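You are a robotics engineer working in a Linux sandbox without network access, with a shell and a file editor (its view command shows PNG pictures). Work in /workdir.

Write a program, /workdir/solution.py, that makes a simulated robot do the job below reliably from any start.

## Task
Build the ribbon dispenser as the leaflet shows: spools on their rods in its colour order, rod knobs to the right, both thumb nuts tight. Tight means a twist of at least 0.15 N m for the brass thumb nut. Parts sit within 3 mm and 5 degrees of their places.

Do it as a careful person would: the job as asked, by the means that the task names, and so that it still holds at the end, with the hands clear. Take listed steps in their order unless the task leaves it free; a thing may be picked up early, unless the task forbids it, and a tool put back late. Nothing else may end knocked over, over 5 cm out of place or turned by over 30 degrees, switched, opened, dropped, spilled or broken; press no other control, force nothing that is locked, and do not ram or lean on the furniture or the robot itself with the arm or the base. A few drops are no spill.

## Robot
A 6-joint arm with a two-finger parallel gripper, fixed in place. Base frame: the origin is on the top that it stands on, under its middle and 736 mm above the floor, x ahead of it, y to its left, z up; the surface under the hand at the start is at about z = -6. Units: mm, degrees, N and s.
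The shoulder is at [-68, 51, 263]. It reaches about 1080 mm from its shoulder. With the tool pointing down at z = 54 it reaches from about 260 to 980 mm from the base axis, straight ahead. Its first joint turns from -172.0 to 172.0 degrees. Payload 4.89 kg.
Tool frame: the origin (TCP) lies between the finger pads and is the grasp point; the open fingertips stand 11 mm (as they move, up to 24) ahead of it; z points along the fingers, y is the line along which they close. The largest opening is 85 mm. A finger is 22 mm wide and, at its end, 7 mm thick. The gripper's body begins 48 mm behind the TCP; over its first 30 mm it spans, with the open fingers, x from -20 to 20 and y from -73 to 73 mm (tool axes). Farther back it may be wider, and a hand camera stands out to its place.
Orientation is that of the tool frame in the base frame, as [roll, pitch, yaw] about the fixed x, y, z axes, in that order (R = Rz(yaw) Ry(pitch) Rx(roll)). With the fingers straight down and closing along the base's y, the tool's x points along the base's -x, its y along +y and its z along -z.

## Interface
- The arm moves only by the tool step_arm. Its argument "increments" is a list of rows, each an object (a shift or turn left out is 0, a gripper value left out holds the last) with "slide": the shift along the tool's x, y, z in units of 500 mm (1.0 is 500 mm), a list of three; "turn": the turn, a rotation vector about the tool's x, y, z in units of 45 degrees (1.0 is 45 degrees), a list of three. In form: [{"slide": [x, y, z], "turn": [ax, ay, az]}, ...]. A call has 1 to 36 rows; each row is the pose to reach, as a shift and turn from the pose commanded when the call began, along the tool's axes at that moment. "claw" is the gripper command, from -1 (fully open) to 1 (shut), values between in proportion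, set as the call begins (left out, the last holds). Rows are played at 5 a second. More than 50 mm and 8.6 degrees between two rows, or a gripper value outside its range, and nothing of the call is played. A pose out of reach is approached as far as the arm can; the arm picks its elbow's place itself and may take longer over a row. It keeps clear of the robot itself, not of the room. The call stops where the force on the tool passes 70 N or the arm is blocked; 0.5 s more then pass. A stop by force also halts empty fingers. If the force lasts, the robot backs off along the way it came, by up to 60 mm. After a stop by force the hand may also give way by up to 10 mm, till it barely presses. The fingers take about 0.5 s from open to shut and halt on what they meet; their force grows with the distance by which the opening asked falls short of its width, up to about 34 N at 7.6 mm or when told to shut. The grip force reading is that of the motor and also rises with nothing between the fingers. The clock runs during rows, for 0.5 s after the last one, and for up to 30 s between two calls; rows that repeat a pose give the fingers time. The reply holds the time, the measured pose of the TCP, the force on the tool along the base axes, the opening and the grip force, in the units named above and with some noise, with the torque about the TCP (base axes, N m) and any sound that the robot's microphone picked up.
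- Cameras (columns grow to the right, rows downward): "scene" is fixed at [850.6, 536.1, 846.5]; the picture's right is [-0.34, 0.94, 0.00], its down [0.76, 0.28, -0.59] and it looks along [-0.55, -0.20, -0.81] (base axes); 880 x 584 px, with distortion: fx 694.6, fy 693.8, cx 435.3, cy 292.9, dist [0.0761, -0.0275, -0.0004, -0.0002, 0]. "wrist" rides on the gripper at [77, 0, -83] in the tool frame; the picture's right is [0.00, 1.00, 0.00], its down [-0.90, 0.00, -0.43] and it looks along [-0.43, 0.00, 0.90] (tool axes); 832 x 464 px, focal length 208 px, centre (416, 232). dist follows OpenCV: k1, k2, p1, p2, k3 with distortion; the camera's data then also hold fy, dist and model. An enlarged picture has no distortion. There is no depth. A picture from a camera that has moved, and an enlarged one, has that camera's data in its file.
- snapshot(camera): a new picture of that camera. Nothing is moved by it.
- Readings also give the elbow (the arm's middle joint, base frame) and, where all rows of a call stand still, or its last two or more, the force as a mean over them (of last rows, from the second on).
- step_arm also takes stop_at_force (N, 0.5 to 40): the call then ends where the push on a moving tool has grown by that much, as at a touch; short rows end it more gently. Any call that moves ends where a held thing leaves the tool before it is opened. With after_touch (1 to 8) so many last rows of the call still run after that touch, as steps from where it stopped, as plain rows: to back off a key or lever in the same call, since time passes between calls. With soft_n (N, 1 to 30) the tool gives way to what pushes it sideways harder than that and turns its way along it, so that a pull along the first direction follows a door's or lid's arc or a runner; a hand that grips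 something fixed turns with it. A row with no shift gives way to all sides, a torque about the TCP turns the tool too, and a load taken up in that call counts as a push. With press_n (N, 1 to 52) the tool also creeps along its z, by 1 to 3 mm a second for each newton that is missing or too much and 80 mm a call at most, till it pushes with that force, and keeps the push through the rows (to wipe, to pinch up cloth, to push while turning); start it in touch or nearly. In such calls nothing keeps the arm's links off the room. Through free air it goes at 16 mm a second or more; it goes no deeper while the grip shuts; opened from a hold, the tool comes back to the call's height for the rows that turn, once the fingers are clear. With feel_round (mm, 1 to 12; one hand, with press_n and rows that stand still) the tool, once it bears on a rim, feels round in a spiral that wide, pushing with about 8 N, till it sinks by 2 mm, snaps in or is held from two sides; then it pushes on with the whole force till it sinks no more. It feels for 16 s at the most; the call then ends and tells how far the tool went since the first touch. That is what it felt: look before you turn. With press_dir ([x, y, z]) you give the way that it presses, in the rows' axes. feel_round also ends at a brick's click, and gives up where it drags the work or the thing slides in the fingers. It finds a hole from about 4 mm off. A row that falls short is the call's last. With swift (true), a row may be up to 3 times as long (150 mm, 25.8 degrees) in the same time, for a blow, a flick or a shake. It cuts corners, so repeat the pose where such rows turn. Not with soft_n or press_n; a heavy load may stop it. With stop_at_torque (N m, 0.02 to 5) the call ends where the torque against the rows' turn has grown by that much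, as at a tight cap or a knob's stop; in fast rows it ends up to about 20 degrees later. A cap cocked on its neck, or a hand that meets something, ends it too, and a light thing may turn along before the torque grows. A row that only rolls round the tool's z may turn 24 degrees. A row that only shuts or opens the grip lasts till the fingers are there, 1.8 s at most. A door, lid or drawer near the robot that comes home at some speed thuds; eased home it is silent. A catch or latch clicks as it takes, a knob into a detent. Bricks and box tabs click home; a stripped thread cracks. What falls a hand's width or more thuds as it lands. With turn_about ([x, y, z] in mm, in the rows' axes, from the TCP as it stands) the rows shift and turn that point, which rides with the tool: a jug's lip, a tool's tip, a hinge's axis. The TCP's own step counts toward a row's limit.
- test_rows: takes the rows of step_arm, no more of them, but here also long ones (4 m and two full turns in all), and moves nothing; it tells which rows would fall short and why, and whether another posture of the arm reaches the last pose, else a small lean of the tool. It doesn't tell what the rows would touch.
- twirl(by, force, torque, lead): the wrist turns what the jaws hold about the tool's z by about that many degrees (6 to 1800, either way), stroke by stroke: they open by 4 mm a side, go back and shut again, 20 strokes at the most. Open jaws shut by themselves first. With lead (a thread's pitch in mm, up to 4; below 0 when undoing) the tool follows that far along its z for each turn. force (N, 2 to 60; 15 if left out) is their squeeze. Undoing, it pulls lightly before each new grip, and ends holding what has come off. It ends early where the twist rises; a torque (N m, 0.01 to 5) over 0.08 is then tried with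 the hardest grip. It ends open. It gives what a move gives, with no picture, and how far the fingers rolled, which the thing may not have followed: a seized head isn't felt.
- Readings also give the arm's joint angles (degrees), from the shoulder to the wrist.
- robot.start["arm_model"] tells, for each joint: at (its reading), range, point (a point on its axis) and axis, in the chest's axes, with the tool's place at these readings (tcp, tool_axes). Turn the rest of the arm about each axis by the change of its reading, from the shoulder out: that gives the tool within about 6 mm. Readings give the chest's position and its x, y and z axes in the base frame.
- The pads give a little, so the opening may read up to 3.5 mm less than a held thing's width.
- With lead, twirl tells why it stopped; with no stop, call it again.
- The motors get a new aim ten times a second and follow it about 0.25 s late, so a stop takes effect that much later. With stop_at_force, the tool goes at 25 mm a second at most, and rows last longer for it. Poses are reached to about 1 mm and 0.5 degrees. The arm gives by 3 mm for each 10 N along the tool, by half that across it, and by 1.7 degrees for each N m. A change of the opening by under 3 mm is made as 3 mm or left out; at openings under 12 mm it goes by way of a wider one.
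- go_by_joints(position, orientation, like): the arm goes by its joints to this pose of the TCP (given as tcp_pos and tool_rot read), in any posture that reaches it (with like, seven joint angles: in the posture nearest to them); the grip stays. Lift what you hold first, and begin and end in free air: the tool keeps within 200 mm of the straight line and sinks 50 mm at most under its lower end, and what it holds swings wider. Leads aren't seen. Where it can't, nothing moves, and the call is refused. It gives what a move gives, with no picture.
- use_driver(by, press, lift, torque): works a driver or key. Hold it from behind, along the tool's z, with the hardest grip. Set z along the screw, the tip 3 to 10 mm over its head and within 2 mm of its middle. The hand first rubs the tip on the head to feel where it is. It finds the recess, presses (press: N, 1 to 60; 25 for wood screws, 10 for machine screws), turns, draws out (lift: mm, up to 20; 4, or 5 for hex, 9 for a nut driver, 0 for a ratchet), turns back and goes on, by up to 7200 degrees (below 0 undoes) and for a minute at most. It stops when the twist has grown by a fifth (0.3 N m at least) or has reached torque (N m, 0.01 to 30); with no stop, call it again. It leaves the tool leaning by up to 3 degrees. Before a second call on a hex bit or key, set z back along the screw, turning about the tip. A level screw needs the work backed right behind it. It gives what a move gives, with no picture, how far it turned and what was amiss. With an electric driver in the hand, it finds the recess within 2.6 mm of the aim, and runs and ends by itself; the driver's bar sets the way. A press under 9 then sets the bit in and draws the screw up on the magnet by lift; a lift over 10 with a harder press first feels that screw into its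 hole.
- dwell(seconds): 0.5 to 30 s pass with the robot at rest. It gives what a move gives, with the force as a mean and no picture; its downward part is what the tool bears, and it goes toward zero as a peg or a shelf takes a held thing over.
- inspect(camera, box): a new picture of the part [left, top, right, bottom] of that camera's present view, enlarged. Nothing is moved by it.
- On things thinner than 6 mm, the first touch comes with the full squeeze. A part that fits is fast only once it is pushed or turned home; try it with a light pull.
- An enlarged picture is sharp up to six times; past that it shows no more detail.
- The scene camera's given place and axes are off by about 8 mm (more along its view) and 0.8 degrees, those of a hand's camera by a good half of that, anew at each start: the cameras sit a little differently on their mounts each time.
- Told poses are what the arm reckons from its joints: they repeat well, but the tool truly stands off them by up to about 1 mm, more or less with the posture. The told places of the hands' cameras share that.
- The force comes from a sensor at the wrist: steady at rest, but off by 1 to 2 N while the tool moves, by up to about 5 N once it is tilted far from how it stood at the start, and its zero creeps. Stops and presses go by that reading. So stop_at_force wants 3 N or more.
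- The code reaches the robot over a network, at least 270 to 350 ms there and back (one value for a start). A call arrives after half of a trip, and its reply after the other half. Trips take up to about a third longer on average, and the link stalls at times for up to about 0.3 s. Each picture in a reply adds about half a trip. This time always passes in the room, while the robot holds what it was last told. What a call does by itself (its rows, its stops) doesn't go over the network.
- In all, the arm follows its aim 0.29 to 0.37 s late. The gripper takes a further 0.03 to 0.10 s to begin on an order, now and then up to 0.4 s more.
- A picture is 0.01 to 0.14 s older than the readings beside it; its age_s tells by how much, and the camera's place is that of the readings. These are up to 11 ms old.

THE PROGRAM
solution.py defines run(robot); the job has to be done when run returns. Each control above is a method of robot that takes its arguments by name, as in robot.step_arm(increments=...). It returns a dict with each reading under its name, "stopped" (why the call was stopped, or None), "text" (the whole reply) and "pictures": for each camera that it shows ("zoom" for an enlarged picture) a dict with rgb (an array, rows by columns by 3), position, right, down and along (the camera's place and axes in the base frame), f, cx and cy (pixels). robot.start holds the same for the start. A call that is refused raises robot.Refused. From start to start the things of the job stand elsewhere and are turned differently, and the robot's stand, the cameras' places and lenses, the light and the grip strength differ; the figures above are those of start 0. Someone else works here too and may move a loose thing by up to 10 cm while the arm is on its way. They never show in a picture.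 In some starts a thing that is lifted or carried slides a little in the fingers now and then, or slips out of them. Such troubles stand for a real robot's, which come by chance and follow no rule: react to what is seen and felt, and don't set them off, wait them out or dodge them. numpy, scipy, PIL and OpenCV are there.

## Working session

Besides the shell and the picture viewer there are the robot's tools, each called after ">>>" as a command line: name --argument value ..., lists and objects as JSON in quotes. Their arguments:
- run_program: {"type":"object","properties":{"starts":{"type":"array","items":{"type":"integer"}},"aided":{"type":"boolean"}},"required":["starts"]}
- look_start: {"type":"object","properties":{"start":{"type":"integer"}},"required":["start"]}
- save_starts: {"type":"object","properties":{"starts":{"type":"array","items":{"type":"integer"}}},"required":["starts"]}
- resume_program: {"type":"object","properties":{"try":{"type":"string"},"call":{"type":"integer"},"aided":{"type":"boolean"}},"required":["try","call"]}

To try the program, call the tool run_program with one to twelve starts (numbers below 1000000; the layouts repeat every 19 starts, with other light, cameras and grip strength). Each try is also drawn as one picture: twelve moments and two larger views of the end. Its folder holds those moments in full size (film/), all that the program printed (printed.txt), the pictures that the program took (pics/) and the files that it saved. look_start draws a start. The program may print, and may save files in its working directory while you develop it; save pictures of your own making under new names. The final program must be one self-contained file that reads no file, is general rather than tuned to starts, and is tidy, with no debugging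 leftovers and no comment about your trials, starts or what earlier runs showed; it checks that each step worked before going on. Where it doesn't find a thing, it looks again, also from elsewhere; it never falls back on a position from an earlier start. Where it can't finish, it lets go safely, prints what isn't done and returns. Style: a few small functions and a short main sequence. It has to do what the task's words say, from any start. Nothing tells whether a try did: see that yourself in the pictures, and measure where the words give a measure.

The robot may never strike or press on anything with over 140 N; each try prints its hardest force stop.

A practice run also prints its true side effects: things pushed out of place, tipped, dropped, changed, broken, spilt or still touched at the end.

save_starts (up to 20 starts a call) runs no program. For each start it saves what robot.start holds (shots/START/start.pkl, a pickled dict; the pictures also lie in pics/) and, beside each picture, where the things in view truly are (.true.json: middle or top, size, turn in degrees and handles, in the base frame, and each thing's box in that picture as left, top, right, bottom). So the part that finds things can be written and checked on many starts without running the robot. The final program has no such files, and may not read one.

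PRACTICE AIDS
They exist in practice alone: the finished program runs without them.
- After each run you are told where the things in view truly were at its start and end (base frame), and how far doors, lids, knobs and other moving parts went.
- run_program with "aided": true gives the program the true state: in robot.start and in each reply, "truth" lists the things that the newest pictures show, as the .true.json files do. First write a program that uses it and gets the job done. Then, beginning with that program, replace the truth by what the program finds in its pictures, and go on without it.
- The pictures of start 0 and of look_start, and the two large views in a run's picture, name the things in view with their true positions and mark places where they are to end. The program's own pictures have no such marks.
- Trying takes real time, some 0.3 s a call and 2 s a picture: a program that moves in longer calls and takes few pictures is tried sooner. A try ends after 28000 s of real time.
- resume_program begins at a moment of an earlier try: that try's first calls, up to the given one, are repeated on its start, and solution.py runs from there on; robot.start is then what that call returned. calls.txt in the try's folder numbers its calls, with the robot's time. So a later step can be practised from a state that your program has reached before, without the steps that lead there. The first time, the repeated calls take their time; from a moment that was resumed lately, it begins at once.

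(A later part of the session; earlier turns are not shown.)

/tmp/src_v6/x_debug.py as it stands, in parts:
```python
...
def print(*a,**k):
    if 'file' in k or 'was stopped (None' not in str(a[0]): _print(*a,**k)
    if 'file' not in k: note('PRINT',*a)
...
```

```bash
cd /workdir && sed -n 1000,1490p solution.py
```

```text
    choices = []
    for rank, grip in enumerate(grips):
        hand = np.vstack([hand_points(grip.opening), hand_points(grip.width + 2)])
        effort = min(4 * rank, 4 + rank / 2) + 5 * regrips(grip)
        for twin in part.kind.twins:
            tool = part.pose @ twin @ grip.tool
            points = apply(tool, hand)
            if tool[2, 2] < -0.47 and points[:, 2].min() > bench.board[2, 3] - 1:
                room = bench.clearance(points, part.pose)
                detour = abs(wrap(heading_and_tilt(tool)[0] - bearing(bench.base[:, 0]) - heading))
                failures = sum(norm(between(tool, earlier)) < 15 for earlier in bench.failed_grips)
                merit = min(4 * room, room + 6, 14) - effort - detour / 60 - 12 * abs(tool[2, 1]) - 8 * failures
                if room > -6:
                    choices.append((merit, tool, (grip, twin)))
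    grip, twin = best_reachable(bench.arm, choices)
    bench.failed_grips.append(part.pose @ twin @ grip.tool)
    return grip, twin


def free_place(bench, kind, source, grip):
    """A pose to put a part down at: on the way, away from the board's edge, with room for this grip and the next."""
    def cost(pose):
        way = apart(pose, source) + apart(pose, bench.base @ shift(y=-120)) + 2 * norm(between(source, pose)[3:])
        ahead = apply(inv(bench.board) @ pose @ grip.tool, (0, 0, 90))
        return way + 1.5 * max(-110 - ahead[1], 0)

    def is_free(pose):
        handy = all(is_handy(pose @ each.tool) for each in grips)
        return handy and bench.clearance(apply(pose, body), source) > 8 and room(pose) > 4

    def room(pose):
        return min(bench.clearance(apply(pose, points), source), 12)

    grips, body = (grip, grip.then or grip), body_points(kind.half)
    points = np.vstack([body, *(apply(each.tool, hand_points(each.opening)) for each in grips)])
    poses = [bench.board @ shift(x, y) @ turn(z=heading) @ grip.put_down
             for x in range(-240, 321, 20) for y in range(-150, -49, 20) for heading in range(0, 360, 45)]
    choices = []
    for pose in itertools.islice(filter(is_free, sorted(poses, key=cost)), 80):
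        seen = bench.overview.shows(apply(pose, body)).all()
        choices.append((room(pose) + 10 * seen - cost(pose) / 60, pose @ grip.tool, pose))
    return best_reachable(bench.arm, choices)


def hover_over(bench, part, grip, twin):
    """Holds the open hand over a part; returns the part's pose, turned for the grip, as seen from there."""
    kind, pose, turned = part.kind, part.pose, part.pose @ twin
    bench.travel(shift(z=55) @ turned @ grip.tool, opening=grip.opening)
    for _ in range(4):
        view = bench.look(pose, np.add(kind.half, 25))
        share, seen = best_first(fit(view, kind.shape, pose @ shift(x), part.play) for x in kind.echoes)[0]
        if share < 0.55:
            break
        turned = min(squared(kind, seen) @ kind.twins, key=lambda new: norm(between(turned, new)[3:]))
        if apart(seen, pose) < 3:
            return turned
        pose = seen
        bench.arm.move(shift(z=55) @ turned @ grip.tool)
    raise Trouble("the part is not where it was")


def pick(bench, part, grip, twin):
    """Takes hold of a part, and notes how it looks in the fingers."""
    arm, shape = bench.arm, part.kind.shape
    bench.loose, bench.lost[part.name] = [other for other in bench.loose if other is not part], part.pose
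    pose = hover_over(bench, part, grip, twin)
    arm.move(shift(z=50) @ pose @ grip.tool)
    arm.move_exactly(pose @ grip.tool)
    arm.grip(max(grip.width - part.kind.squeeze, 0))
    slack = between(arm.pose, pose @ grip.tool) * (1, 0, 1, 0, 1, 0)
    held = bench.held = Hold(part._replace(pose=pose), grip, offset(slack) @ inv(grip.tool), shape)
    view = view_of_held(bench)
    share, seen = fit(view, shape, arm.pose @ held.pose, (0.7,) * 6)
    if share < 0.4:
        part_with(bench)
        raise Trouble("the part sits amiss in the fingers")
    bench.failed_grips.pop()
    centred = shift(y=(inv(arm.pose) @ seen - held.pose)[1, 3]) @ held.pose
    bench.held = held._replace(pose=centred, edges=trace(view, shape, seen, arm.pose @ centred))


def part_with(bench):
    """Notes that the held part no longer goes with the hand."""
    if bench.held:
        bench.lost[bench.held.part.name], bench.held = bench.arm.pose @ bench.held.pose, None


def still_holding(bench):
    if bench.held and abs(bench.arm.opening - bench.held.grip.width) > 3.5:
        part_with(bench)
    return bench.held is not None


def view_of_held(bench):
    if not still_holding(bench):
        raise Trouble("the part is not in the fingers")
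    return bench.arm.look(bench.arm.pose @ bench.held.pose, np.add(bench.held.part.kind.half, 15))


def look_at_held(bench):
    """Measures how far the part has slid in the fingers."""
    view, tool, held = view_of_held(bench), bench.arm.pose, bench.held
    shape = moved(held.edges, held.pose)
    share, pose = fit(view, shape, tool, (0, 0.3, 0, 0, 0, 0))
    slid_share, slid_pose = fit(view, shape, tool, (4, 0.3, 4, 0, 5, 0))
    if slid_share > share + 0.06:
        share, pose = slid_share, slid_pose
    if share < 0.45:
        raise Trouble("the part has slid too far in the fingers")
    bench.held = held._replace(pose=inv(tool) @ pose @ held.pose)


def low_route(bench, goals):
    """A straight way through goals, lifted no more than it takes for the hand and its load to clear things."""
    load = apply(bench.held.pose, body_points(bench.held.part.kind.half))
    points = np.vstack([hand_points(bench.arm.opening), load])

    def is_clear(pose):
        placed = apply(pose, points)
        return min(bench.clearance(placed), placed[:, 2].min() - bench.board[2, 3]) > 6

    poses = [bench.arm.aim] + path_through((bench.arm.aim, *goals), 15)
    lifts = [next((z for z in range(0, 150, 4) if is_clear(shift(z=z) @ pose)), 150) for pose in poses]
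    lifts = [min(max(lifts[:index + 3]), max(lifts[max(index - 2, 0):])) for index in range(len(lifts))]
    route = [shift(z=z) @ pose for z, pose in zip(lifts, poses)]
    return [route[0], *route, route[-1], goals[-1]]


def carry(bench, *poses):
    """Takes the held part to the last of these poses, in free air, and looks how it then sits in the fingers."""
    route = low_route(bench, [pose @ inv(bench.held.pose) for pose in poses])
    if bench.arm.can_reach(*route):
        bench.arm.move(*route, step=16)
    else:
        bench.travel(route[-1], step=25)
    look_at_held(bench)


def guide(bench, pose):
    """Takes the held part a short way, gently."""
    bench.arm.move_exactly(pose @ inv(bench.held.pose))


def height_over(bench, pose):
    if not still_holding(bench):
        raise Trouble("the part is not in the fingers")
    return (bench.arm.pose @ bench.held.pose - pose)[2, 3]


def lower(bench, pose, force):
    """Lowers the held part till it touches; tells how far it then is above a pose."""
    if not bench.arm.go(shift(z=-5 - force / 2) @ pose @ inv(bench.held.pose), step=2, stop_at_force=force):
        raise Trouble("nothing is felt under the part")
    return height_over(bench, pose)


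def insert(bench, pose, depth, force):
    """Lets the held part down into or onto what takes it, feeling round if it catches."""
    arm = bench.arm
    guide(bench, shift(z=depth + 3) @ pose)
    if lower(bench, pose, force) > 2.5:
        arm.play(np.zeros((2, 6)), press_n=force, feel_round=3, press_dir=(-arm.aim[2, :3]).tolist())
        arm.aim = arm.pose
        if height_over(bench, pose) > 2.5:
            raise Trouble("the part does not go in")


def release(bench, spread=8):
    """Opens the fingers a little and draws them back."""
    arm = bench.arm
    arm.grip(min(arm.opening + spread, 85))
    part_with(bench)
    arm.move(arm.aim @ shift(z=-60), step=12)


def put_down(bench, pose):
    depth = 18 if bench.held.part.kind.rack else 7
    carry(bench, shift(z=depth + 3) @ pose)
    insert(bench, pose, depth, 4)
    release(bench, 14)


def take(bench, part, heading):
    """Gets a part into a grip in which it can be fitted, putting it down in between if need be."""
    grip, twin = choose_grip(bench, part, part.kind.grips, heading)
    while grip.then:
        pose = free_place(bench, part.kind, part.pose @ twin, grip)
        pick(bench, part, grip, twin)
        put_down(bench, pose)
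        level = 1 - abs(pose[2, :3])
        if level.min() > 0.02:
            raise Trouble("the part lay askew and has been laid flat")
        part = part._replace(pose=pose, play=np.r_[5 * level, 3 - 3 * level].round())
        grip, twin = choose_grip(bench, part, [grip.then], heading)
    pick(bench, part, grip, twin)


def misfit(bench, part):
    """How far the camera sees a part from its place, along the dispenser's axes; infinite if it is not seen."""
    pose, (shape, least) = bench.base @ part.pose, FITTED.get(part.kind, (part.kind.shape, 0.4))
    spread = np.r_[1 - 0.8 * abs(pose[2, :3]), 0.7, 0.7, 0.7] * part.play
    share, seen = fit(bench.look(pose, np.add(part.kind.half, 25)), shape, pose, spread)
    return (inv(bench.base) @ seen - part.pose)[:3, 3] if share > least else np.full(3, np.inf)


def is_seated(bench, part, tolerance):
    """Tells whether a part is seen at its place, from here or else from above."""
    if norm(misfit(bench, part)) < tolerance:
        return True
    bench.travel(gaze(bench.base @ part.pose, 170, 10), opening=85)
    bench.look_at_base()
    return norm(misfit(bench, part)) < tolerance


def confirm(bench, part):
    """Counts a part as built if it is seen at its place."""
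    bench.lost[part.name] = bench.base @ part.pose
    if not is_seated(bench, part, 3.5):
        raise Trouble(f"the {part.kind.name} does not sit at its place")
    bench.built.append(part)
    del bench.lost[part.name]


def let_go(bench):
    """Puts what the hand holds back where it lay, or else beside the base, and draws the hand back."""
    with suppress(Trouble):
        if still_holding(bench):
            kind, pose = bench.held.part.kind, bench.held.part.pose
            if bench.over_base(apply(pose, body_points(kind.half))):
                pose = free_place(bench, kind, pose, bench.held.grip)
            return put_down(bench, pose)
    with suppress(Trouble):
        if bench.arm.opening < 80:
            release(bench)


# ---------------------------------------------------------------- the leaflet's steps

ROWS = {47: ("teal", "purple", "blue"), -13: ("pink", "red", "yellow")}    # by y, from left to right
SPOOL_LANES = (-18, -24.5), (5, -1.5), (23, 22.5)                          # x on the way down and at rest
ROD_PATH = ((50, 56, 15), (39, 52.5, 15), (33, 51, 15), (27, 51.2, 15), (22, 52.3, 9), (12, 50.2, 8), (4, 51, 5.5),
            (-11, 50.2, 4.5), (-19, 51.2, 3), (-30, 54.3, 0), (-65.7, 54.3, 0))   # tip: x, z, slope
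ROD_FEELERS = (0, -1.5), (0, 1.5), (0, -3), (0, 3), (1.5, -0.5), (-1.5, -0.5), (0, 4.5), (0, -4.5)  # y, z
END_PLAY = 3.8                                                             # between a centred row and a panel
THREAD_PITCH, HALF_STROKE, TIGHT = 1.0, 135.0, 0.15
TRIES = 10


def get_bearings(bench):
    bench.sight_base()
    bench.calibrate()
    for place in LOOKOUTS[2::-1]:
        bench.survey(bench.board @ shift(*place))
    bench.racks = [(bench.on_board(part.pose) @ shift(x), half) for part in bench.loose for x, half in part.kind.rack]


def fit_panel(bench, x):
    take(bench, bench.locate("panel"), 270)
    place = shift(x, 17, 37.5) @ turn(z=270 if bench.held.grip is PANEL.grips[0] else 90)
    carry(bench, bench.base @ shift(z=22) @ place)
    bench.look_at_base()
    insert(bench, bench.base @ place, 14, 8)
    release(bench)
    confirm(bench, Part("panel", PANEL, place))


def row_at(bench, y):
    return [part for part in bench.built if part.pose[1, 3] == y]


def check_cradle(bench, spools):
    """Makes sure that spools still lie in their cradle; if one does not, takes out those that came after it."""
    for spool in spools:
        if not is_seated(bench, spool._replace(play=(1.5, 1.5, 3, 1, 1, 1)), 7):
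            while (last := bench.built.pop()) is not spool:
                bench.lost[last.name] = bench.base @ last.pose
                take(bench, bench.locate(last.name), 180)
                let_go(bench)
            bench.lost[spool.name] = bench.base @ spool.pose
            raise Trouble(f"the {spool.name} spool has left its place")


def fit_spool(bench, colour, lane, y):
    """Brings a spool round the base and in from the front; in the front row the hand tips away from the back one."""
    def at(*point):
        return bench.base @ shift(*point) @ stance

    stance = turn(z=180) @ turn(x=-15 if y < 0 else 0) @ turn(y=90)
    take(bench, bench.locate(colour), 135)
    side = np.clip(between(bench.base, bench.held.part.pose)[0], -100, 100)
    carry(bench, at(side, -123, 34), at(lane[0] / 2, -123, 55), at(lane[0] / 2, -83, 56))
    bench.look_at_base()
    for point in ((lane[0], -75, 55), (lane[0], y, 55), (lane[1], y, 51)):
        guide(bench, at(*point))
    if lower(bench, at(lane[1], y, 48), 4) > 3:
        raise Trouble("the spool does not sit in the cradle")
    release(bench, 5.5)
    confirm(bench, Part(colour, SPOOL, shift(lane[1], y, 48) @ stance))
    check_cradle(bench, row_at(bench, y)[:-1])


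def progress(bench, pose, y):
    """How many points of its path through a row a rod at this pose has passed."""
    tip = apply(inv(bench.base) @ pose, (ROD.half[0], 0, 0))
    in_row = norm(tip[1:] - (y, 55)) < 14 and pose[:3, 0] @ bench.base[:3, 0] < -0.8
    return sum(x > tip[0] for x, *_ in ROD_PATH) if in_row else 0


def thread(bench, y):
    """Feeds the held rod through a row of spools; backs it out again if it finds no way."""
    def feed(index, feeler, force):
        x, z, slope = ROD_PATH[index]
        pose = bench.base @ shift(x, y + feeler[0], z + feeler[1]) @ turn(z=180) @ turn(y=slope) @ shift(-ROD.half[0])
        return not bench.arm.go(pose @ inv(bench.held.pose), step=3, stop_at_force=force)

    reached = farthest = progress(bench, bench.arm.pose @ bench.held.pose, y) - 1
    feeler, feelers = (0, 0), list(ROD_FEELERS)
    while reached < len(ROD_PATH) - 1:
        if feed(reached + 1, feeler, 3.5):
            reached += 1
            if reached > farthest + 1:
                farthest, feelers = reached, list(ROD_FEELERS)
        elif not still_holding(bench):
            raise Trouble("the part is not in the fingers")
        elif feelers:
            feeler, reached = feelers.pop(0), max(reached - 1, 0)
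            feed(reached, feeler, 6)
        else:
            for index in range(reached, -1, -1):
                feed(index, (0, 0), 10)
            raise Trouble("the rod catches")


def draw_rod(bench, rod, rod_error, spool_error):
    """Shifts a rod by its knob. If its spools are not off by as much, it first runs them against a panel."""
    arm, along, lead = bench.arm, bench.base[:3, 0], rod_error - spool_error
    arm.move_exactly(bench.base @ shift(rod_error) @ rod.pose @ ROD.grips[0].tool)
    arm.grip(0)
    if abs(lead) > 1.8:
        arm.nudge(along, -rod_error - np.copysign(END_PLAY, lead))
        arm.nudge(along, np.copysign(END_PLAY, lead))
    else:
        arm.nudge(along, -spool_error)
    release(bench)


def centre_row(bench, y):
    """Draws a rod along till it and the spools that ride on it are all close to their places."""
    left, _, right, rod = row_at(bench, y)
    grip = ROD.grips[0]
    for distance in (60, 70, 80, 65, 75):
        bench.travel(bench.base @ rod.pose @ grip.tool @ shift(z=-distance), opening=grip.opening)
        bench.look_at_base()
        errors = np.array([misfit(bench, part)[0] for part in (rod, left, right)])
        if abs(errors).max() < 1.9:
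            return
        if np.isfinite(errors).all():
            draw_rod(bench, rod, errors[0], errors[1:].mean())


def fit_rod(bench, y):
    """The rod drags the spools against the left panel; so it goes in a little too far and brings them back."""
    place, rod = shift(5, y, 53) @ turn(z=180), bench.locate("rod")
    if "rod" in bench.lost and not progress(bench, rod.pose, y):
        check_cradle(bench, row_at(bench, y))
    take(bench, rod, 180)
    if not progress(bench, bench.held.part.pose, y):
        carry(bench, bench.base @ shift(118, 0, 22) @ place @ turn(y=15))
        bench.look_at_base()
    thread(bench, y)
    bench.arm.go(shift(z=-1) @ bench.arm.aim, stop_at_force=3)
    bench.arm.nudge(bench.base[:3, 0], END_PLAY)
    release(bench)
    bench.built[-3:] = [spool._replace(pose=shift(x, y, 51.5) @ turn(y=90))
                        for spool, x in zip(bench.built[-3:], (-23.5, 0, 23.5))]
    confirm(bench, Part("rod", ROD, place, (6, 1, 1.5, 1, 1, 1)))
    centre_row(bench, y)


def fit_bar(bench):
    place = shift(0, -70, 34.5) @ turn(z=180)
    take(bench, bench.locate("bar"), 180)
    carry(bench, bench.base @ shift(120, -60, 10) @ place)
    carry(bench, bench.base @ shift(z=28) @ place)
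    bench.look_at_base()
    insert(bench, bench.base @ place, 20, 5)
    release(bench)
    confirm(bench, Part("bar", BAR, place))


def roll(arm, angle, step, sink=0.0, **options):
    """Turns the tool about its own z."""
    count = int(abs(angle) / step) + 1
    return arm.play(np.linspace(np.zeros(6), (0, 0, sink, 0, 0, angle), count + 1)[1:], **options)


def tighten(arm, zero):
    """Turns on by degrees till the twist is twice what counts as tight; returns the greatest twist."""
    twists = [0.0]
    while len(twists) < 18 and twists[-1] < 2 * TIGHT:
        roll(arm, 3, 5)
        twists.append(arm.reply["ft_torque"][2] - zero)
    return max(twists)


def screw_down(arm):
    """Runs the held nut down in strokes with a light grip, then tightens it with a firm one."""
    home = homeward(arm.pose)
    start = shift(z=2) @ shift(*arm.pose[:3, 3]) @ pointing(home + HALF_STROKE)
    light_grip = np.interp(arm.reply["finger_force"], (20, 30), (19.5, 23.5))
    for count in range(14):
        before = heading_and_tilt(arm.aim)[0]
        stroke = max(before - home + HALF_STROKE, 0)
        seated = roll(arm, stroke, 15, THREAD_PITCH * stroke / 360, stop_at_torque=0.1) or count > 8
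        after = heading_and_tilt(arm.aim)[0]
        start = shift(z=THREAD_PITCH * (after - before) / 360) @ start
        arm.grip(31)
        arm.move(shift(z=8) @ arm.aim)      # the open fingers have to pass over a panel's corner
        roll(arm, after - home - HALF_STROKE, 24)
        arm.move(shift(z=8) @ start, start)
        zero = arm.reply["ft_torque"][2]
        arm.grip(0 if seated else light_grip)
        if abs(arm.opening - NUT.grips[0].width) > 3.5:
            raise Trouble("the nut is not on its stud")
        if seated and tighten(arm, zero) > 1.35 * TIGHT:
            return
    raise Trouble("the nut does not get tight")


def fit_nut(bench, stud):
    heading = homeward(bench.base @ stud) + HALF_STROKE - bearing(bench.base[:, 0])
    place = stud @ shift(z=46.5) @ turn(z=heading)
    take(bench, bench.locate("nut"), heading)
    if apart(bench.held.part.pose, bench.base @ stud) > 3:
        carry(bench, bench.base @ shift(z=20) @ place)
        bench.look_at_base()
        insert(bench, bench.base @ shift(z=6) @ place, 5, 4)
    part_with(bench)
    screw_down(bench.arm)
    release(bench, 5.5)
    confirm(bench, Part("nut", NUT, place))


def steps():
    yield "right panel", fit_panel, (40.5,)
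    yield "left panel", fit_panel, (-40.5,)
    for y, colours in ROWS.items():
        for colour, lane in zip(colours, SPOOL_LANES):
            yield f"{colour} spool", fit_spool, (colour, lane, y)
        yield f"rod of the {colours[0]} spool's row", fit_rod, (y,)
    yield "guide bar", fit_bar, ()
    yield "left nut", fit_nut, (STUDS[0],)
    yield "right nut", fit_nut, (STUDS[1],)


def build(bench):
    """Works through the steps, beginning one anew if it goes wrong; returns the titles of those left."""
    tries = Counter()
    while (left := list(steps())[len(bench.built):]) and tries[left[0][0]] < TRIES:
        title, step, arguments = left[0]
        tries[title] += 1
        try:
            if not bench.racks:
                get_bearings(bench)
            step(bench, *arguments)
        except Trouble as trouble:
            print(f"{title}: {trouble}.")
            let_go(bench)
    return [title for title, *_ in left]


def inspect_work(bench):
    """Lifts the hand clear and looks at the dispenser; returns the titles of the parts that are not at their places."""
    doubtful = [(title, part) for (title, *_), part in zip(steps(), bench.built)]
    for lean, swing in ((15, 0), (15, 90), (15, -90)):
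        with suppress(Trouble):
            if doubtful:
                bench.travel(gaze(bench.base @ shift(z=50), 220, lean, swing), opening=85)
                bench.look_at_base()
                doubtful = [(title, part) for title, part in doubtful if norm(misfit(bench, part)) > 3]
    return [title for title, _ in doubtful]


def run(robot):
    bench = Bench(robot)
    left = build(bench)
    for rod in (part for part in bench.built if part.kind is ROD):
        with suppress(Trouble):
            centre_row(bench, rod.pose[1, 3])
    left = inspect_work(bench) + left
    print("Not done: " + ", ".join(left) if left else "The dispenser is built.")
```

```bash
cd /workdir && cmp solution.py /tmp/final_v6.py && python3 - <<'E'
import ast,re
src=open('solution.py').read()
t=ast.parse(src)
names=set()
for n in ast.walk(t):
    if isinstance(n,(ast.FunctionDef,ast.ClassDef)): names.add(n.name)
for n in t.body:
    if isinstance(n,ast.Assign):
        for m in ast.walk(n):
            if isinstance(m,ast.Name) and isinstance(m.ctx,ast.Store): names.add(m.id)
    if isinstance(n,(ast.Import,ast.ImportFrom)):
        for a in n.names: names.add(a.asname or a.name)
print([n for n in names if len(re.findall(r'\b'+n+r'\b',src))<2])
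print(re.findall(r'.*(?:open\(|truth|debug|pickle|imwrite|print\().*',src))
E
```

```text
['run']
['            print(f"{title}: {trouble}.")', '    print("Not done: " + ", ".join(left) if left else "The dispenser is built.")']
```

>>> run_program --starts '[8000,8001,8002,8003,8004,8005]'

```text
start 8000: the program ran to its end; ended at 1209 s after 577 calls; force stops 0; side effects: none; picture: runs/066_start8000/film.png
truly, at the start (base frame, mm): green side panel middle [91.0, 360.0, 36.0], turned 48.0 degrees; green side panel middle [128.0, 401.0, 36.0], turned 48.0 degrees; spool rod middle [328.0, 610.0, 21.0], turned -132.0 degrees; spool rod middle [365.0, 651.0, 21.0], turned -132.0 degrees; pink ribbon spool middle [160.0, 258.0, 15.0], turned 48.0 degrees; red ribbon spool middle [482.0, 594.0, 15.0], turned 48.0 degrees; yellow ribbon spool middle [479.0, 462.0, 15.0], turned 48.0 degrees; teal ribbon spool middle [249.0, 245.0, 15.0], turned -18.0 degrees; purple ribbon spool middle [419.0, 523.0, 15.0], turned 48.0 degrees; blue ribbon spool middle [217.0, 328.0, 15.0], turned 48.0 degrees; guide bar middle [399.0, 695.0, 21.0], turned 138.0 degrees; brass thumb nut middle [338.0, 312.0, 12.0], turned -66.0 degrees; brass thumb nut middle [410.0, 425.0, 12.0], turned -107.0 degrees; leaflet middle [100.0, 713.0, 131.0], turned 47.0 degrees; dispenser base middle [270.0, 469.0, 29.0], turned 48.0 degrees; cream work board middle [288.0, 452.0, 9.0], turned 48.0 degrees
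truly, at the end (base frame, mm): green side panel middle [229.0, 450.0, 42.0], turned 48.0 degrees; green side panel middle [284.0, 510.0, 42.0], turned 47.0 degrees; spool rod middle [237.0, 505.0, 57.0], turned -43.0 degrees; spool rod middle [282.0, 464.0, 57.0], turned -43.0 degrees; pink ribbon spool middle [264.0, 444.0, 56.0], turned 138.0 degrees; red ribbon spool middle [279.0, 460.0, 56.0], turned 138.0 degrees; yellow ribbon spool middle [294.0, 476.0, 56.0], turned 138.0 degrees; teal ribbon spool middle [219.0, 485.0, 56.0], turned 137.0 degrees; purple ribbon spool middle [234.0, 501.0, 56.0], turned 137.0 degrees; blue ribbon spool middle [250.0, 518.0, 56.0], turned 137.0 degrees; guide bar middle [320.0, 422.0, 39.0], turned 48.0 degrees; brass thumb nut middle [354.0, 459.0, 51.0], turned -85.0 degrees; brass thumb nut middle [287.0, 385.0, 51.0], turned -121.0 degrees; dispenser base middle [269.0, 469.0, 29.0], turned 48.0 degrees; cream work board middle [288.0, 452.0, 9.0], turned 48.0 degrees; leaflet middle [100.0, 713.0, 131.0], turned 47.0 degrees
The dispenser is built.

start 8001: the program ran to its end; ended at 1171 s after 585 calls; force stops 0; side effects: none; picture: runs/066_start8001/film.png
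truly, at the start (base frame, mm): green side panel middle [134.0, 360.0, 29.0], turned 43.0 degrees; green side panel middle [174.0, 397.0, 29.0], turned 43.0 degrees; spool rod middle [391.0, 588.0, 15.0], turned -137.0 degrees; spool rod middle [431.0, 626.0, 15.0], turned -137.0 degrees; pink ribbon spool middle [194.0, 252.0, 9.0], turned 43.0 degrees; red ribbon spool middle [543.0, 558.0, 9.0], turned 43.0 degrees; yellow ribbon spool middle [503.0, 417.0, 9.0], turned 154.0 degrees; teal ribbon spool middle [294.0, 173.0, 9.0], turned -9.0 degrees; purple ribbon spool middle [474.0, 493.0, 9.0], turned 43.0 degrees; blue ribbon spool middle [275.0, 291.0, 9.0], turned 18.0 degrees; guide bar middle [469.0, 667.0, 14.0], turned 133.0 degrees; brass thumb nut middle [372.0, 333.0, 5.0], turned -105.0 degrees; brass thumb nut middle [443.0, 333.0, 5.0], turned -145.0 degrees; leaflet middle [174.0, 695.0, 124.0], turned 42.0 degrees; dispenser base middle [321.0, 453.0, 23.0], turned 43.0 degrees; cream work board middle [338.0, 434.0, 3.0], turned 43.0 degrees
truly, at the end (base frame, mm): green side panel middle [278.0, 438.0, 35.0], turned 43.0 degrees; green side panel middle [337.0, 493.0, 35.0], turned 43.0 degrees; spool rod middle [290.0, 491.0, 51.0], turned -47.0 degrees; spool rod middle [332.0, 447.0, 51.0], turned -47.0 degrees; pink ribbon spool middle [312.0, 428.0, 49.0], turned 133.0 degrees; red ribbon spool middle [328.0, 444.0, 49.0], turned 133.0 degrees; yellow ribbon spool middle [344.0, 459.0, 49.0], turned 133.0 degrees; teal ribbon spool middle [271.0, 473.0, 49.0], turned 133.0 degrees; purple ribbon spool middle [287.0, 488.0, 49.0], turned -47.0 degrees; blue ribbon spool middle [303.0, 504.0, 49.0], turned 133.0 degrees; guide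 bar middle [366.0, 402.0, 32.0], turned 43.0 degrees; brass thumb nut middle [331.0, 368.0, 44.0], turned -94.0 degrees; brass thumb nut middle [404.0, 436.0, 44.0], turned -152.0 degrees; dispenser base middle [319.0, 453.0, 23.0], turned 43.0 degrees; cream work board middle [337.0, 434.0, 3.0], turned 43.0 degrees; leaflet middle [174.0, 695.0, 124.0], turned 42.0 degrees
The dispenser is built.

start 8002: the program ran to its end; ended at 1263 s after 614 calls; force stops 0; side effects: none; picture: runs/066_start8002/film.png
truly, at the start (base frame, mm): green side panel middle [330.0, 178.0, 37.0], turned 3.0 degrees; green side panel middle [385.0, 181.0, 37.0], turned 3.0 degrees; spool rod middle [674.0, 186.0, 22.0], turned -177.0 degrees; spool rod middle [729.0, 189.0, 22.0], turned -177.0 degrees; pink ribbon spool middle [305.0, 57.0, 16.0], turned 3.0 degrees; red ribbon spool middle [771.0, 65.0, 16.0], turned 3.0 degrees; yellow ribbon spool middle [675.0, -25.0, 16.0], turned 3.0 degrees; teal ribbon spool middle [404.0, -55.0, 16.0], turned 42.0 degrees; purple ribbon spool middle [676.0, 60.0, 16.0], turned 3.0 degrees; blue ribbon spool middle [384.0, 77.0, 16.0], turned 168.0 degrees; guide bar middle [784.0, 195.0, 22.0], turned 93.0 degrees; brass thumb nut middle [504.0, -12.0, 13.0], turned -156.0 degrees; brass thumb nut middle [593.0, 12.0, 13.0], turned 175.0 degrees; dispenser base middle [532.0, 128.0, 30.0], turned 3.0 degrees; cream work board middle [533.0, 103.0, 10.0], turned 3.0 degrees
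truly, at the end (base frame, mm): green side panel middle [491.0, 143.0, 43.0], turned 3.0 degrees; green side panel middle [572.0, 146.0, 43.0], turned 2.0 degrees; spool rod middle [535.0, 175.0, 58.0], turned -88.0 degrees; spool rod middle [539.0, 115.0, 58.0], turned -87.0 degrees; pink ribbon spool middle [511.0, 113.0, 56.0], turned -87.0 degrees; red ribbon spool middle [533.0, 115.0, 56.0], turned 93.0 degrees; yellow ribbon spool middle [555.0, 116.0, 56.0], turned 93.0 degrees; teal ribbon spool middle [507.0, 174.0, 56.0], turned -88.0 degrees; purple ribbon spool middle [530.0, 175.0, 56.0], turned 92.0 degrees; blue ribbon spool middle [552.0, 176.0, 56.0], turned -88.0 degrees; guide bar middle [536.0, 58.0, 40.0], turned -177.0 degrees; brass thumb nut middle [585.0, 60.0, 52.0], turned -172.0 degrees; brass thumb nut middle [485.0, 56.0, 52.0], turned -175.0 degrees; dispenser base middle [532.0, 128.0, 30.0], turned 2.0 degrees; cream work board middle [534.0, 103.0, 10.0], turned 3.0 degrees; leaflet middle [474.0, 399.0, 132.0], turned 5.0 degrees
blue spool: a move was stopped (stopped in row 4: the force on the tool changed by as much as was asked; the commanded pose now lies on the row's line, as far along as the tool got).
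The dispenser is built.

start 8003: the program ran to its end; ended at 1206 s after 597 calls; force stops 0; side effects: none; picture: runs/066_start8003/film.png
truly, at the start (base frame, mm): green side panel middle [55.0, 375.0, 28.0], turned 52.0 degrees; green side panel middle [90.0, 418.0, 28.0], turned 52.0 degrees; spool rod middle [276.0, 639.0, 13.0], turned -128.0 degrees; spool rod middle [310.0, 682.0, 13.0], turned -128.0 degrees; pink ribbon spool middle [131.0, 277.0, 7.0], turned 52.0 degrees; red ribbon spool middle [431.0, 632.0, 7.0], turned 52.0 degrees; yellow ribbon spool middle [421.0, 474.0, 7.0], turned 63.0 degrees; teal ribbon spool middle [285.0, 259.0, 7.0], turned -129.0 degrees; purple ribbon spool middle [372.0, 558.0, 7.0], turned 52.0 degrees; blue ribbon spool middle [205.0, 320.0, 7.0], turned -41.0 degrees; guide bar middle [342.0, 729.0, 13.0], turned 142.0 degrees; brass thumb nut middle [309.0, 328.0, 4.0], turned -55.0 degrees; brass thumb nut middle [315.0, 389.0, 4.0], turned 172.0 degrees; leaflet middle [-64.0, 556.0, 123.0], turned 54.0 degrees
truly, at the end (base frame, mm): green side panel middle [188.0, 473.0, 34.0], turned 52.0 degrees; green side panel middle [238.0, 537.0, 34.0], turned 51.0 degrees; spool rod middle [192.0, 527.0, 49.0], turned -39.0 degrees; spool rod middle [240.0, 491.0, 49.0], turned -39.0 degrees; pink ribbon spool middle [223.0, 469.0, 48.0], turned 141.0 degrees; red ribbon spool middle [237.0, 487.0, 48.0], turned 141.0 degrees; yellow ribbon spool middle [250.0, 504.0, 48.0], turned 141.0 degrees; teal ribbon spool middle [175.0, 507.0, 48.0], turned 142.0 degrees; purple ribbon spool middle [189.0, 524.0, 48.0], turned 141.0 degrees; blue ribbon spool middle [203.0, 542.0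, 48.0], turned -39.0 degrees; guide bar middle [282.0, 451.0, 31.0], turned -128.0 degrees; brass thumb nut middle [313.0, 490.0, 43.0], turned -63.0 degrees; brass thumb nut middle [250.0, 412.0, 43.0], turned 176.0 degrees; dispenser base middle [227.0, 495.0, 21.0], turned 52.0 degrees; cream work board middle [246.0, 479.0, 1.0], turned 52.0 degrees; leaflet middle [-64.0, 556.0, 123.0], turned 54.0 degrees
The dispenser is built.

start 8004: the simulator could not run this start; take another

start 8005: the program ran to its end; ended at 1407 s after 677 calls; force stops 0; side effects: none; picture: runs/066_start8005/film.png
truly, at the start (base frame, mm): green side panel middle [318.0, 206.0, 37.0], turned 7.0 degrees; green side panel middle [372.0, 212.0, 37.0], turned 7.0 degrees; spool rod middle [661.0, 238.0, 22.0], turned -173.0 degrees; spool rod middle [715.0, 244.0, 22.0], turned -173.0 degrees; pink ribbon spool middle [302.0, 83.0, 16.0], turned 7.0 degrees; red ribbon spool middle [756.0, 103.0, 16.0], turned -110.0 degrees; yellow ribbon spool middle [676.0, 27.0, 16.0], turned 7.0 degrees; teal ribbon spool middle [380.0, -36.0, 16.0], turned 148.0 degrees; purple ribbon spool middle [671.0, 112.0, 16.0], turned 7.0 degrees; blue ribbon spool middle [388.0, 59.0, 16.0], turned 120.0 degrees; guide bar middle [770.0, 255.0, 21.0], turned 97.0 degrees; brass thumb nut middle [506.0, 17.0, 12.0], turned 7.0 degrees; brass thumb nut middle [576.0, 25.0, 12.0], turned 7.0 degrees; leaflet middle [493.0, 454.0, 132.0], turned 10.0 degrees; dispenser base middle [523.0, 170.0, 30.0], turned 7.0 degrees; cream work board middle [526.0, 145.0, 10.0], turned 7.0 degrees
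truly, at the end (base frame, mm): green side panel middle [481.0, 182.0, 43.0], turned 6.0 degrees; green side panel middle [561.0, 191.0, 43.0], turned 6.0 degrees; spool rod middle [522.0, 217.0, 58.0], turned -84.0 degrees; spool rod middle [529.0, 157.0, 58.0], turned -83.0 degrees; pink ribbon spool middle [503.0, 154.0, 56.0], turned -84.0 degrees; red ribbon spool middle [525.0, 157.0, 56.0], turned -84.0 degrees; yellow ribbon spool middle [547.0, 159.0, 56.0], turned 96.0 degrees; teal ribbon spool middle [496.0, 214.0, 56.0], turned 96.0 degrees; purple ribbon spool middle [519.0, 217.0, 56.0], turned 96.0 degrees; blue ribbon spool middle [541.0, 220.0, 56.0], turned -84.0 degrees; guide bar middle [531.0, 100.0, 39.0], turned -173.0 degrees; brass thumb nut middle [581.0, 105.0, 51.0], turned -106.0 degrees; brass thumb nut middle [482.0, 94.0, 51.0], turned -6.0 degrees; dispenser base middle [523.0, 169.0, 30.0], turned 6.0 degrees; cream work board middle [527.0, 145.0, 10.0], turned 7.0 degrees; leaflet middle [493.0, 454.0, 132.0], turned 10.0 degrees
right nut: the nut is not on its stud.
The dispenser is built.
```

```bash
cd /workdir && mkdir -p final && cat > tools/chk.py <<'E'
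import re,sys,numpy as np
P={'green side panel':[(-40.5,17,37.5),(40.5,17,37.5)],'spool rod':[(5,47,53),(5,-13,53)],
'teal ribbon spool':[(-23.5,47,51.5)],'purple ribbon spool':[(0,47,51.5)],'blue ribbon spool':[(23.5,47,51.5)],
'pink ribbon spool':[(-23.5,-13,51.5)],'red ribbon spool':[(0,-13,51.5)],'yellow ribbon spool':[(23.5,-13,51.5)],
'guide bar':[(0,-70,34.5)],'brass thumb nut':[(-50,-70,46.5),(50,-70,46.5)]}
for line in open(sys.argv[1]):
    if not line.strip(): continue
    s,rest=line.split(':',1)
    it=[(m[0].strip(),np.array(eval(m[1])),float(m[2])) for m in re.findall(r'([a-z ]+) middle (\[.*?\]), turned (\S+)',rest)]
    b=[i for i in it if i[0]=='dispenser base'][0]
    a=np.radians(b[2]);R=np.array([[np.cos(a),np.sin(a),0],[-np.sin(a),np.cos(a),0],[0,0,1]])
    out=[]
    for n,p,t in it:
        if n in P:
            q=R@(p-b[1])+(0,0,25)
            e=min((q-np.array(x) for x in P[n]),key=np.linalg.norm)
            ang=0 if 'nut' in n else (t-b[2]+45)%90-45
            out.append((np.linalg.norm(e),n,e.round(1),ang))
    out.sort(key=lambda o:-o[0])
    print(s,len(out),'parts; worst:',[(round(o[0],1),o[1],o[2].tolist()) for o in out[:2]],'max angle',max(abs(o[3]) for o in out))
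E
cat > final/ends.txt <<'E'
8000: green side panel middle [229.0, 450.0, 42.0], turned 48.0 degrees; green side panel middle [284.0, 510.0, 42.0], turned 47.0 degrees; spool rod middle [237.0, 505.0, 57.0], turned -43.0 degrees; spool rod middle [282.0, 464.0, 57.0], turned -43.0 degrees; pink ribbon spool middle [264.0, 444.0, 56.0], turned 138.0 degrees; red ribbon spool middle [279.0, 460.0, 56.0], turned 138.0 degrees; yellow ribbon spool middle [294.0, 476.0, 56.0], turned 138.0 degrees; teal ribbon spool middle [219.0, 485.0, 56.0], turned 137.0 degrees; purple ribbon spool middle [234.0, 501.0, 56.0], turned 137.0 degrees; blue ribbon spool middle [250.0, 518.0, 56.0], turned 137.0 degrees; guide bar middle [320.0, 422.0, 39.0], turned 48.0 degrees; brass thumb nut middle [354.0, 459.0, 51.0], turned -85.0 degrees; brass thumb nut middle [287.0, 385.0, 51.0], turned -121.0 degrees; dispenser base middle [269.0, 469.0, 29.0], turned 48.0 degrees
8001: green side panel middle [278.0, 438.0, 35.0], turned 43.0 degrees; green side panel middle [337.0, 493.0, 35.0], turned 43.0 degrees; spool rod middle [290.0, 491.0, 51.0], turned -47.0 degrees; spool rod middle [332.0, 447.0, 51.0], turned -47.0 degrees; pink ribbon spool middle [312.0, 428.0, 49.0], turned 133.0 degrees; red ribbon spool middle [328.0, 444.0, 49.0], turned 133.0 degrees; yellow ribbon spool middle [344.0, 459.0, 49.0], turned 133.0 degrees; teal ribbon spool middle [271.0, 473.0, 49.0], turned 133.0 degrees; purple ribbon spool middle [287.0, 488.0, 49.0], turned -47.0 degrees; blue ribbon spool middle [303.0, 504.0, 49.0], turned 133.0 degrees; guide bar middle [366.0, 402.0, 32.0], turned 43.0 degrees; brass thumb nut middle [331.0, 368.0, 44.0], turned -94.0 degrees; brass thumb nut middle [404.0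, 436.0, 44.0], turned -152.0 degrees; dispenser base middle [319.0, 453.0, 23.0], turned 43.0 degrees
8002: green side panel middle [491.0, 143.0, 43.0], turned 3.0 degrees; green side panel middle [572.0, 146.0, 43.0], turned 2.0 degrees; spool rod middle [535.0, 175.0, 58.0], turned -88.0 degrees; spool rod middle [539.0, 115.0, 58.0], turned -87.0 degrees; pink ribbon spool middle [511.0, 113.0, 56.0], turned -87.0 degrees; red ribbon spool middle [533.0, 115.0, 56.0], turned 93.0 degrees; yellow ribbon spool middle [555.0, 116.0, 56.0], turned 93.0 degrees; teal ribbon spool middle [507.0, 174.0, 56.0], turned -88.0 degrees; purple ribbon spool middle [530.0, 175.0, 56.0], turned 92.0 degrees; blue ribbon spool middle [552.0, 176.0, 56.0], turned -88.0 degrees; guide bar middle [536.0, 58.0, 40.0], turned -177.0 degrees; brass thumb nut middle [585.0, 60.0, 52.0], turned -172.0 degrees; brass thumb nut middle [485.0, 56.0, 52.0], turned -175.0 degrees; dispenser base middle [532.0, 128.0, 30.0], turned 2.0 degrees
8003: green side panel middle [188.0, 473.0, 34.0], turned 52.0 degrees; green side panel middle [238.0, 537.0, 34.0], turned 51.0 degrees; spool rod middle [192.0, 527.0, 49.0], turned -39.0 degrees; spool rod middle [240.0, 491.0, 49.0], turned -39.0 degrees; pink ribbon spool middle [223.0, 469.0, 48.0], turned 141.0 degrees; red ribbon spool middle [237.0, 487.0, 48.0], turned 141.0 degrees; yellow ribbon spool middle [250.0, 504.0, 48.0], turned 141.0 degrees; teal ribbon spool middle [175.0, 507.0, 48.0], turned 142.0 degrees; purple ribbon spool middle [189.0, 524.0, 48.0], turned 141.0 degrees; blue ribbon spool middle [203.0, 542.0, 48.0], turned -39.0 degrees; guide bar middle [282.0, 451.0, 31.0], turned -128.0 degrees; brass thumb nut middle [313.0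, 490.0, 43.0], turned -63.0 degrees; brass thumb nut middle [250.0, 412.0, 43.0], turned 176.0 degrees; dispenser base middle [227.0, 495.0, 21.0], turned 52.0 degrees
8005: green side panel middle [481.0, 182.0, 43.0], turned 6.0 degrees; green side panel middle [561.0, 191.0, 43.0], turned 6.0 degrees; spool rod middle [522.0, 217.0, 58.0], turned -84.0 degrees; spool rod middle [529.0, 157.0, 58.0], turned -83.0 degrees; pink ribbon spool middle [503.0, 154.0, 56.0], turned -84.0 degrees; red ribbon spool middle [525.0, 157.0, 56.0], turned -84.0 degrees; yellow ribbon spool middle [547.0, 159.0, 56.0], turned 96.0 degrees; teal ribbon spool middle [496.0, 214.0, 56.0], turned 96.0 degrees; purple ribbon spool middle [519.0, 217.0, 56.0], turned 96.0 degrees; blue ribbon spool middle [541.0, 220.0, 56.0], turned -84.0 degrees; guide bar middle [531.0, 100.0, 39.0], turned -173.0 degrees; brass thumb nut middle [581.0, 105.0, 51.0], turned -106.0 degrees; brass thumb nut middle [482.0, 94.0, 51.0], turned -6.0 degrees; dispenser base middle [523.0, 169.0, 30.0], turned 6.0 degrees
E
python3 tools/chk.py final/ends.txt; ls runs/066_start8005; tail -130 runs/066_start8005/calls.txt | cut -c1-220
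```

```text
8000 13 parts; worst: [(np.float64(2.2), 'teal ribbon spool', [1.9, 0.9, 0.5]), (np.float64(1.9), 'yellow ribbon spool', [-1.6, -0.9, 0.5])] max angle 1.0
8001 13 parts; worst: [(np.float64(2.1), 'teal ribbon spool', [2.0, 0.4, -0.5]), (np.float64(1.5), 'pink ribbon spool', [1.3, -0.5, -0.5])] max angle 0.0
8002 13 parts; worst: [(np.float64(2.4), 'pink ribbon spool', [2.0, -1.3, -0.5]), (np.float64(1.9), 'blue ribbon spool', [-1.8, 0.3, -0.5])] max angle 1.0
8003 13 parts; worst: [(np.float64(2.3), 'yellow ribbon spool', [-2.2, 0.4, 0.5]), (np.float64(1.7), 'teal ribbon spool', [0.9, 1.4, 0.5])] max angle 1.0
8005 13 parts; worst: [(np.float64(2.1), 'pink ribbon spool', [2.0, 0.2, -0.5]), (np.float64(1.9), 'blue ribbon spool', [-0.3, 1.8, -0.5])] max angle 1.0
calls.txt
film
film.png
pics
printed.txt
solution.py
548 1145.4 s step_arm
549 1147.0 s step_arm
550 1148.6 s step_arm
551 1151.9 s step_arm
552 1153.7 s step_arm
553 1155.3 s step_arm
554 1159.8 s step_arm
555 1161.4 s step_arm
556 1163.0 s step_arm
557 1166.4 s step_arm
558 1168.2 s step_arm
559 1170.0 s step_arm
560 1171.6 s step_arm
561 1174.5 s step_arm
562 1174.9 s test_rows
563 1180.7 s step_arm
564 1181.1 s inspect
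565 1185.4 s test_rows
566 1188.2 s step_arm
567 1188.7 s inspect
568 1189.2 s test_rows
569 1192.0 s step_arm
570 1192.4 s inspect
571 1193.0 s test_rows
572 1198.5 s step_arm
573 1198.9 s inspect
574 1209.6 s test_rows
575 1215.8 s step_arm
576 1218.4 s step_arm
577 1218.7 s inspect
578 1220.6 s step_arm
579 1224.0 s step_arm
580 1225.5 s step_arm
581 1225.9 s inspect
582 1226.6 s test_rows
583 1230.6 s step_arm
584 1231.0 s inspect
585 1231.7 s inspect
586 1233.7 s step_arm
587 1235.7 s step_arm
588 1240.9 s step_arm
589 1242.5 s step_arm
590 1244.1 s step_arm
591 1247.5 s step_arm
592 1249.3 s step_arm
593 1251.1 s step_arm
594 1256.1 s step_arm
595 1257.7 s step_arm
596 1259.2 s step_arm
597 1262.6 s step_arm
598 1264.4 s step_arm
599 1266.2 s step_arm
600 1270.7 s step_arm
601 1272.3 s step_arm
602 1273.8 s step_arm
603 1277.2 s step_arm
604 1278.9 s step_arm
605 1280.7 s step_arm
606 1286.1 s step_arm
607 1287.4 s step_arm
608 1289.1 s step_arm
609 1292.4 s step_arm
610 1294.2 s step_arm
611 1295.9 s step_arm
612 1301.2 s step_arm
613 1302.8 s step_arm
614 1304.3 s step_arm
615 1307.7 s step_arm
616 1309.7 s step_arm
617 1311.4 s step_arm
618 1317.0 s step_arm
619 1318.6 s step_arm
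620 1320.1 s step_arm
621 1323.7 s step_arm
622 1325.5 s step_arm
623 1327.2 s step_arm
624 1333.2 s step_arm
625 1334.8 s step_arm
626 1336.3 s step_arm
627 1339.8 s step_arm
628 1341.5 s step_arm
629 1343.3 s step_arm
630 1348.7 s step_arm
631 1350.3 s step_arm
632 1351.8 s step_arm
633 1355.3 s step_arm
634 1357.1 s step_arm
635 1358.8 s step_arm
636 1360.2 s step_arm
637 1361.8 s step_arm
638 1363.4 s step_arm
639 1364.6 s step_arm
640 1366.4 s step_arm
641 1368.0 s step_arm
642 1369.1 s step_arm
643 1370.3 s step_arm
644 1371.5 s step_arm
645 1372.6 s step_arm
646 1373.8 s step_arm
647 1374.9 s step_arm
648 1376.1 s step_arm
649 1377.3 s step_arm
650 1378.8 s step_arm
651 1382.0 s step_arm
652 1382.4 s inspect
653 1387.8 s step_arm
654 1388.1 s inspect
655 1388.8 s inspect
656 1389.4 s inspect
657 1390.1 s inspect
658 1393.0 s step_arm
659 1393.3 s inspect
660 1393.9 s inspect
661 1394.5 s inspect
662 1395.1 s inspect
663 1397.8 s step_arm
664 1398.2 s inspect
665 1398.7 s inspect
666 1399.3 s inspect
667 1400.0 s inspect
668 1400.6 s inspect
669 1401.4 s inspect
670 1402.1 s inspect
671 1402.6 s inspect
672 1403.3 s inspect
673 1403.9 s inspect
674 1404.5 s inspect
675 1405.2 s inspect
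676 1405.8 s inspect
677 1406.5 s inspect
```

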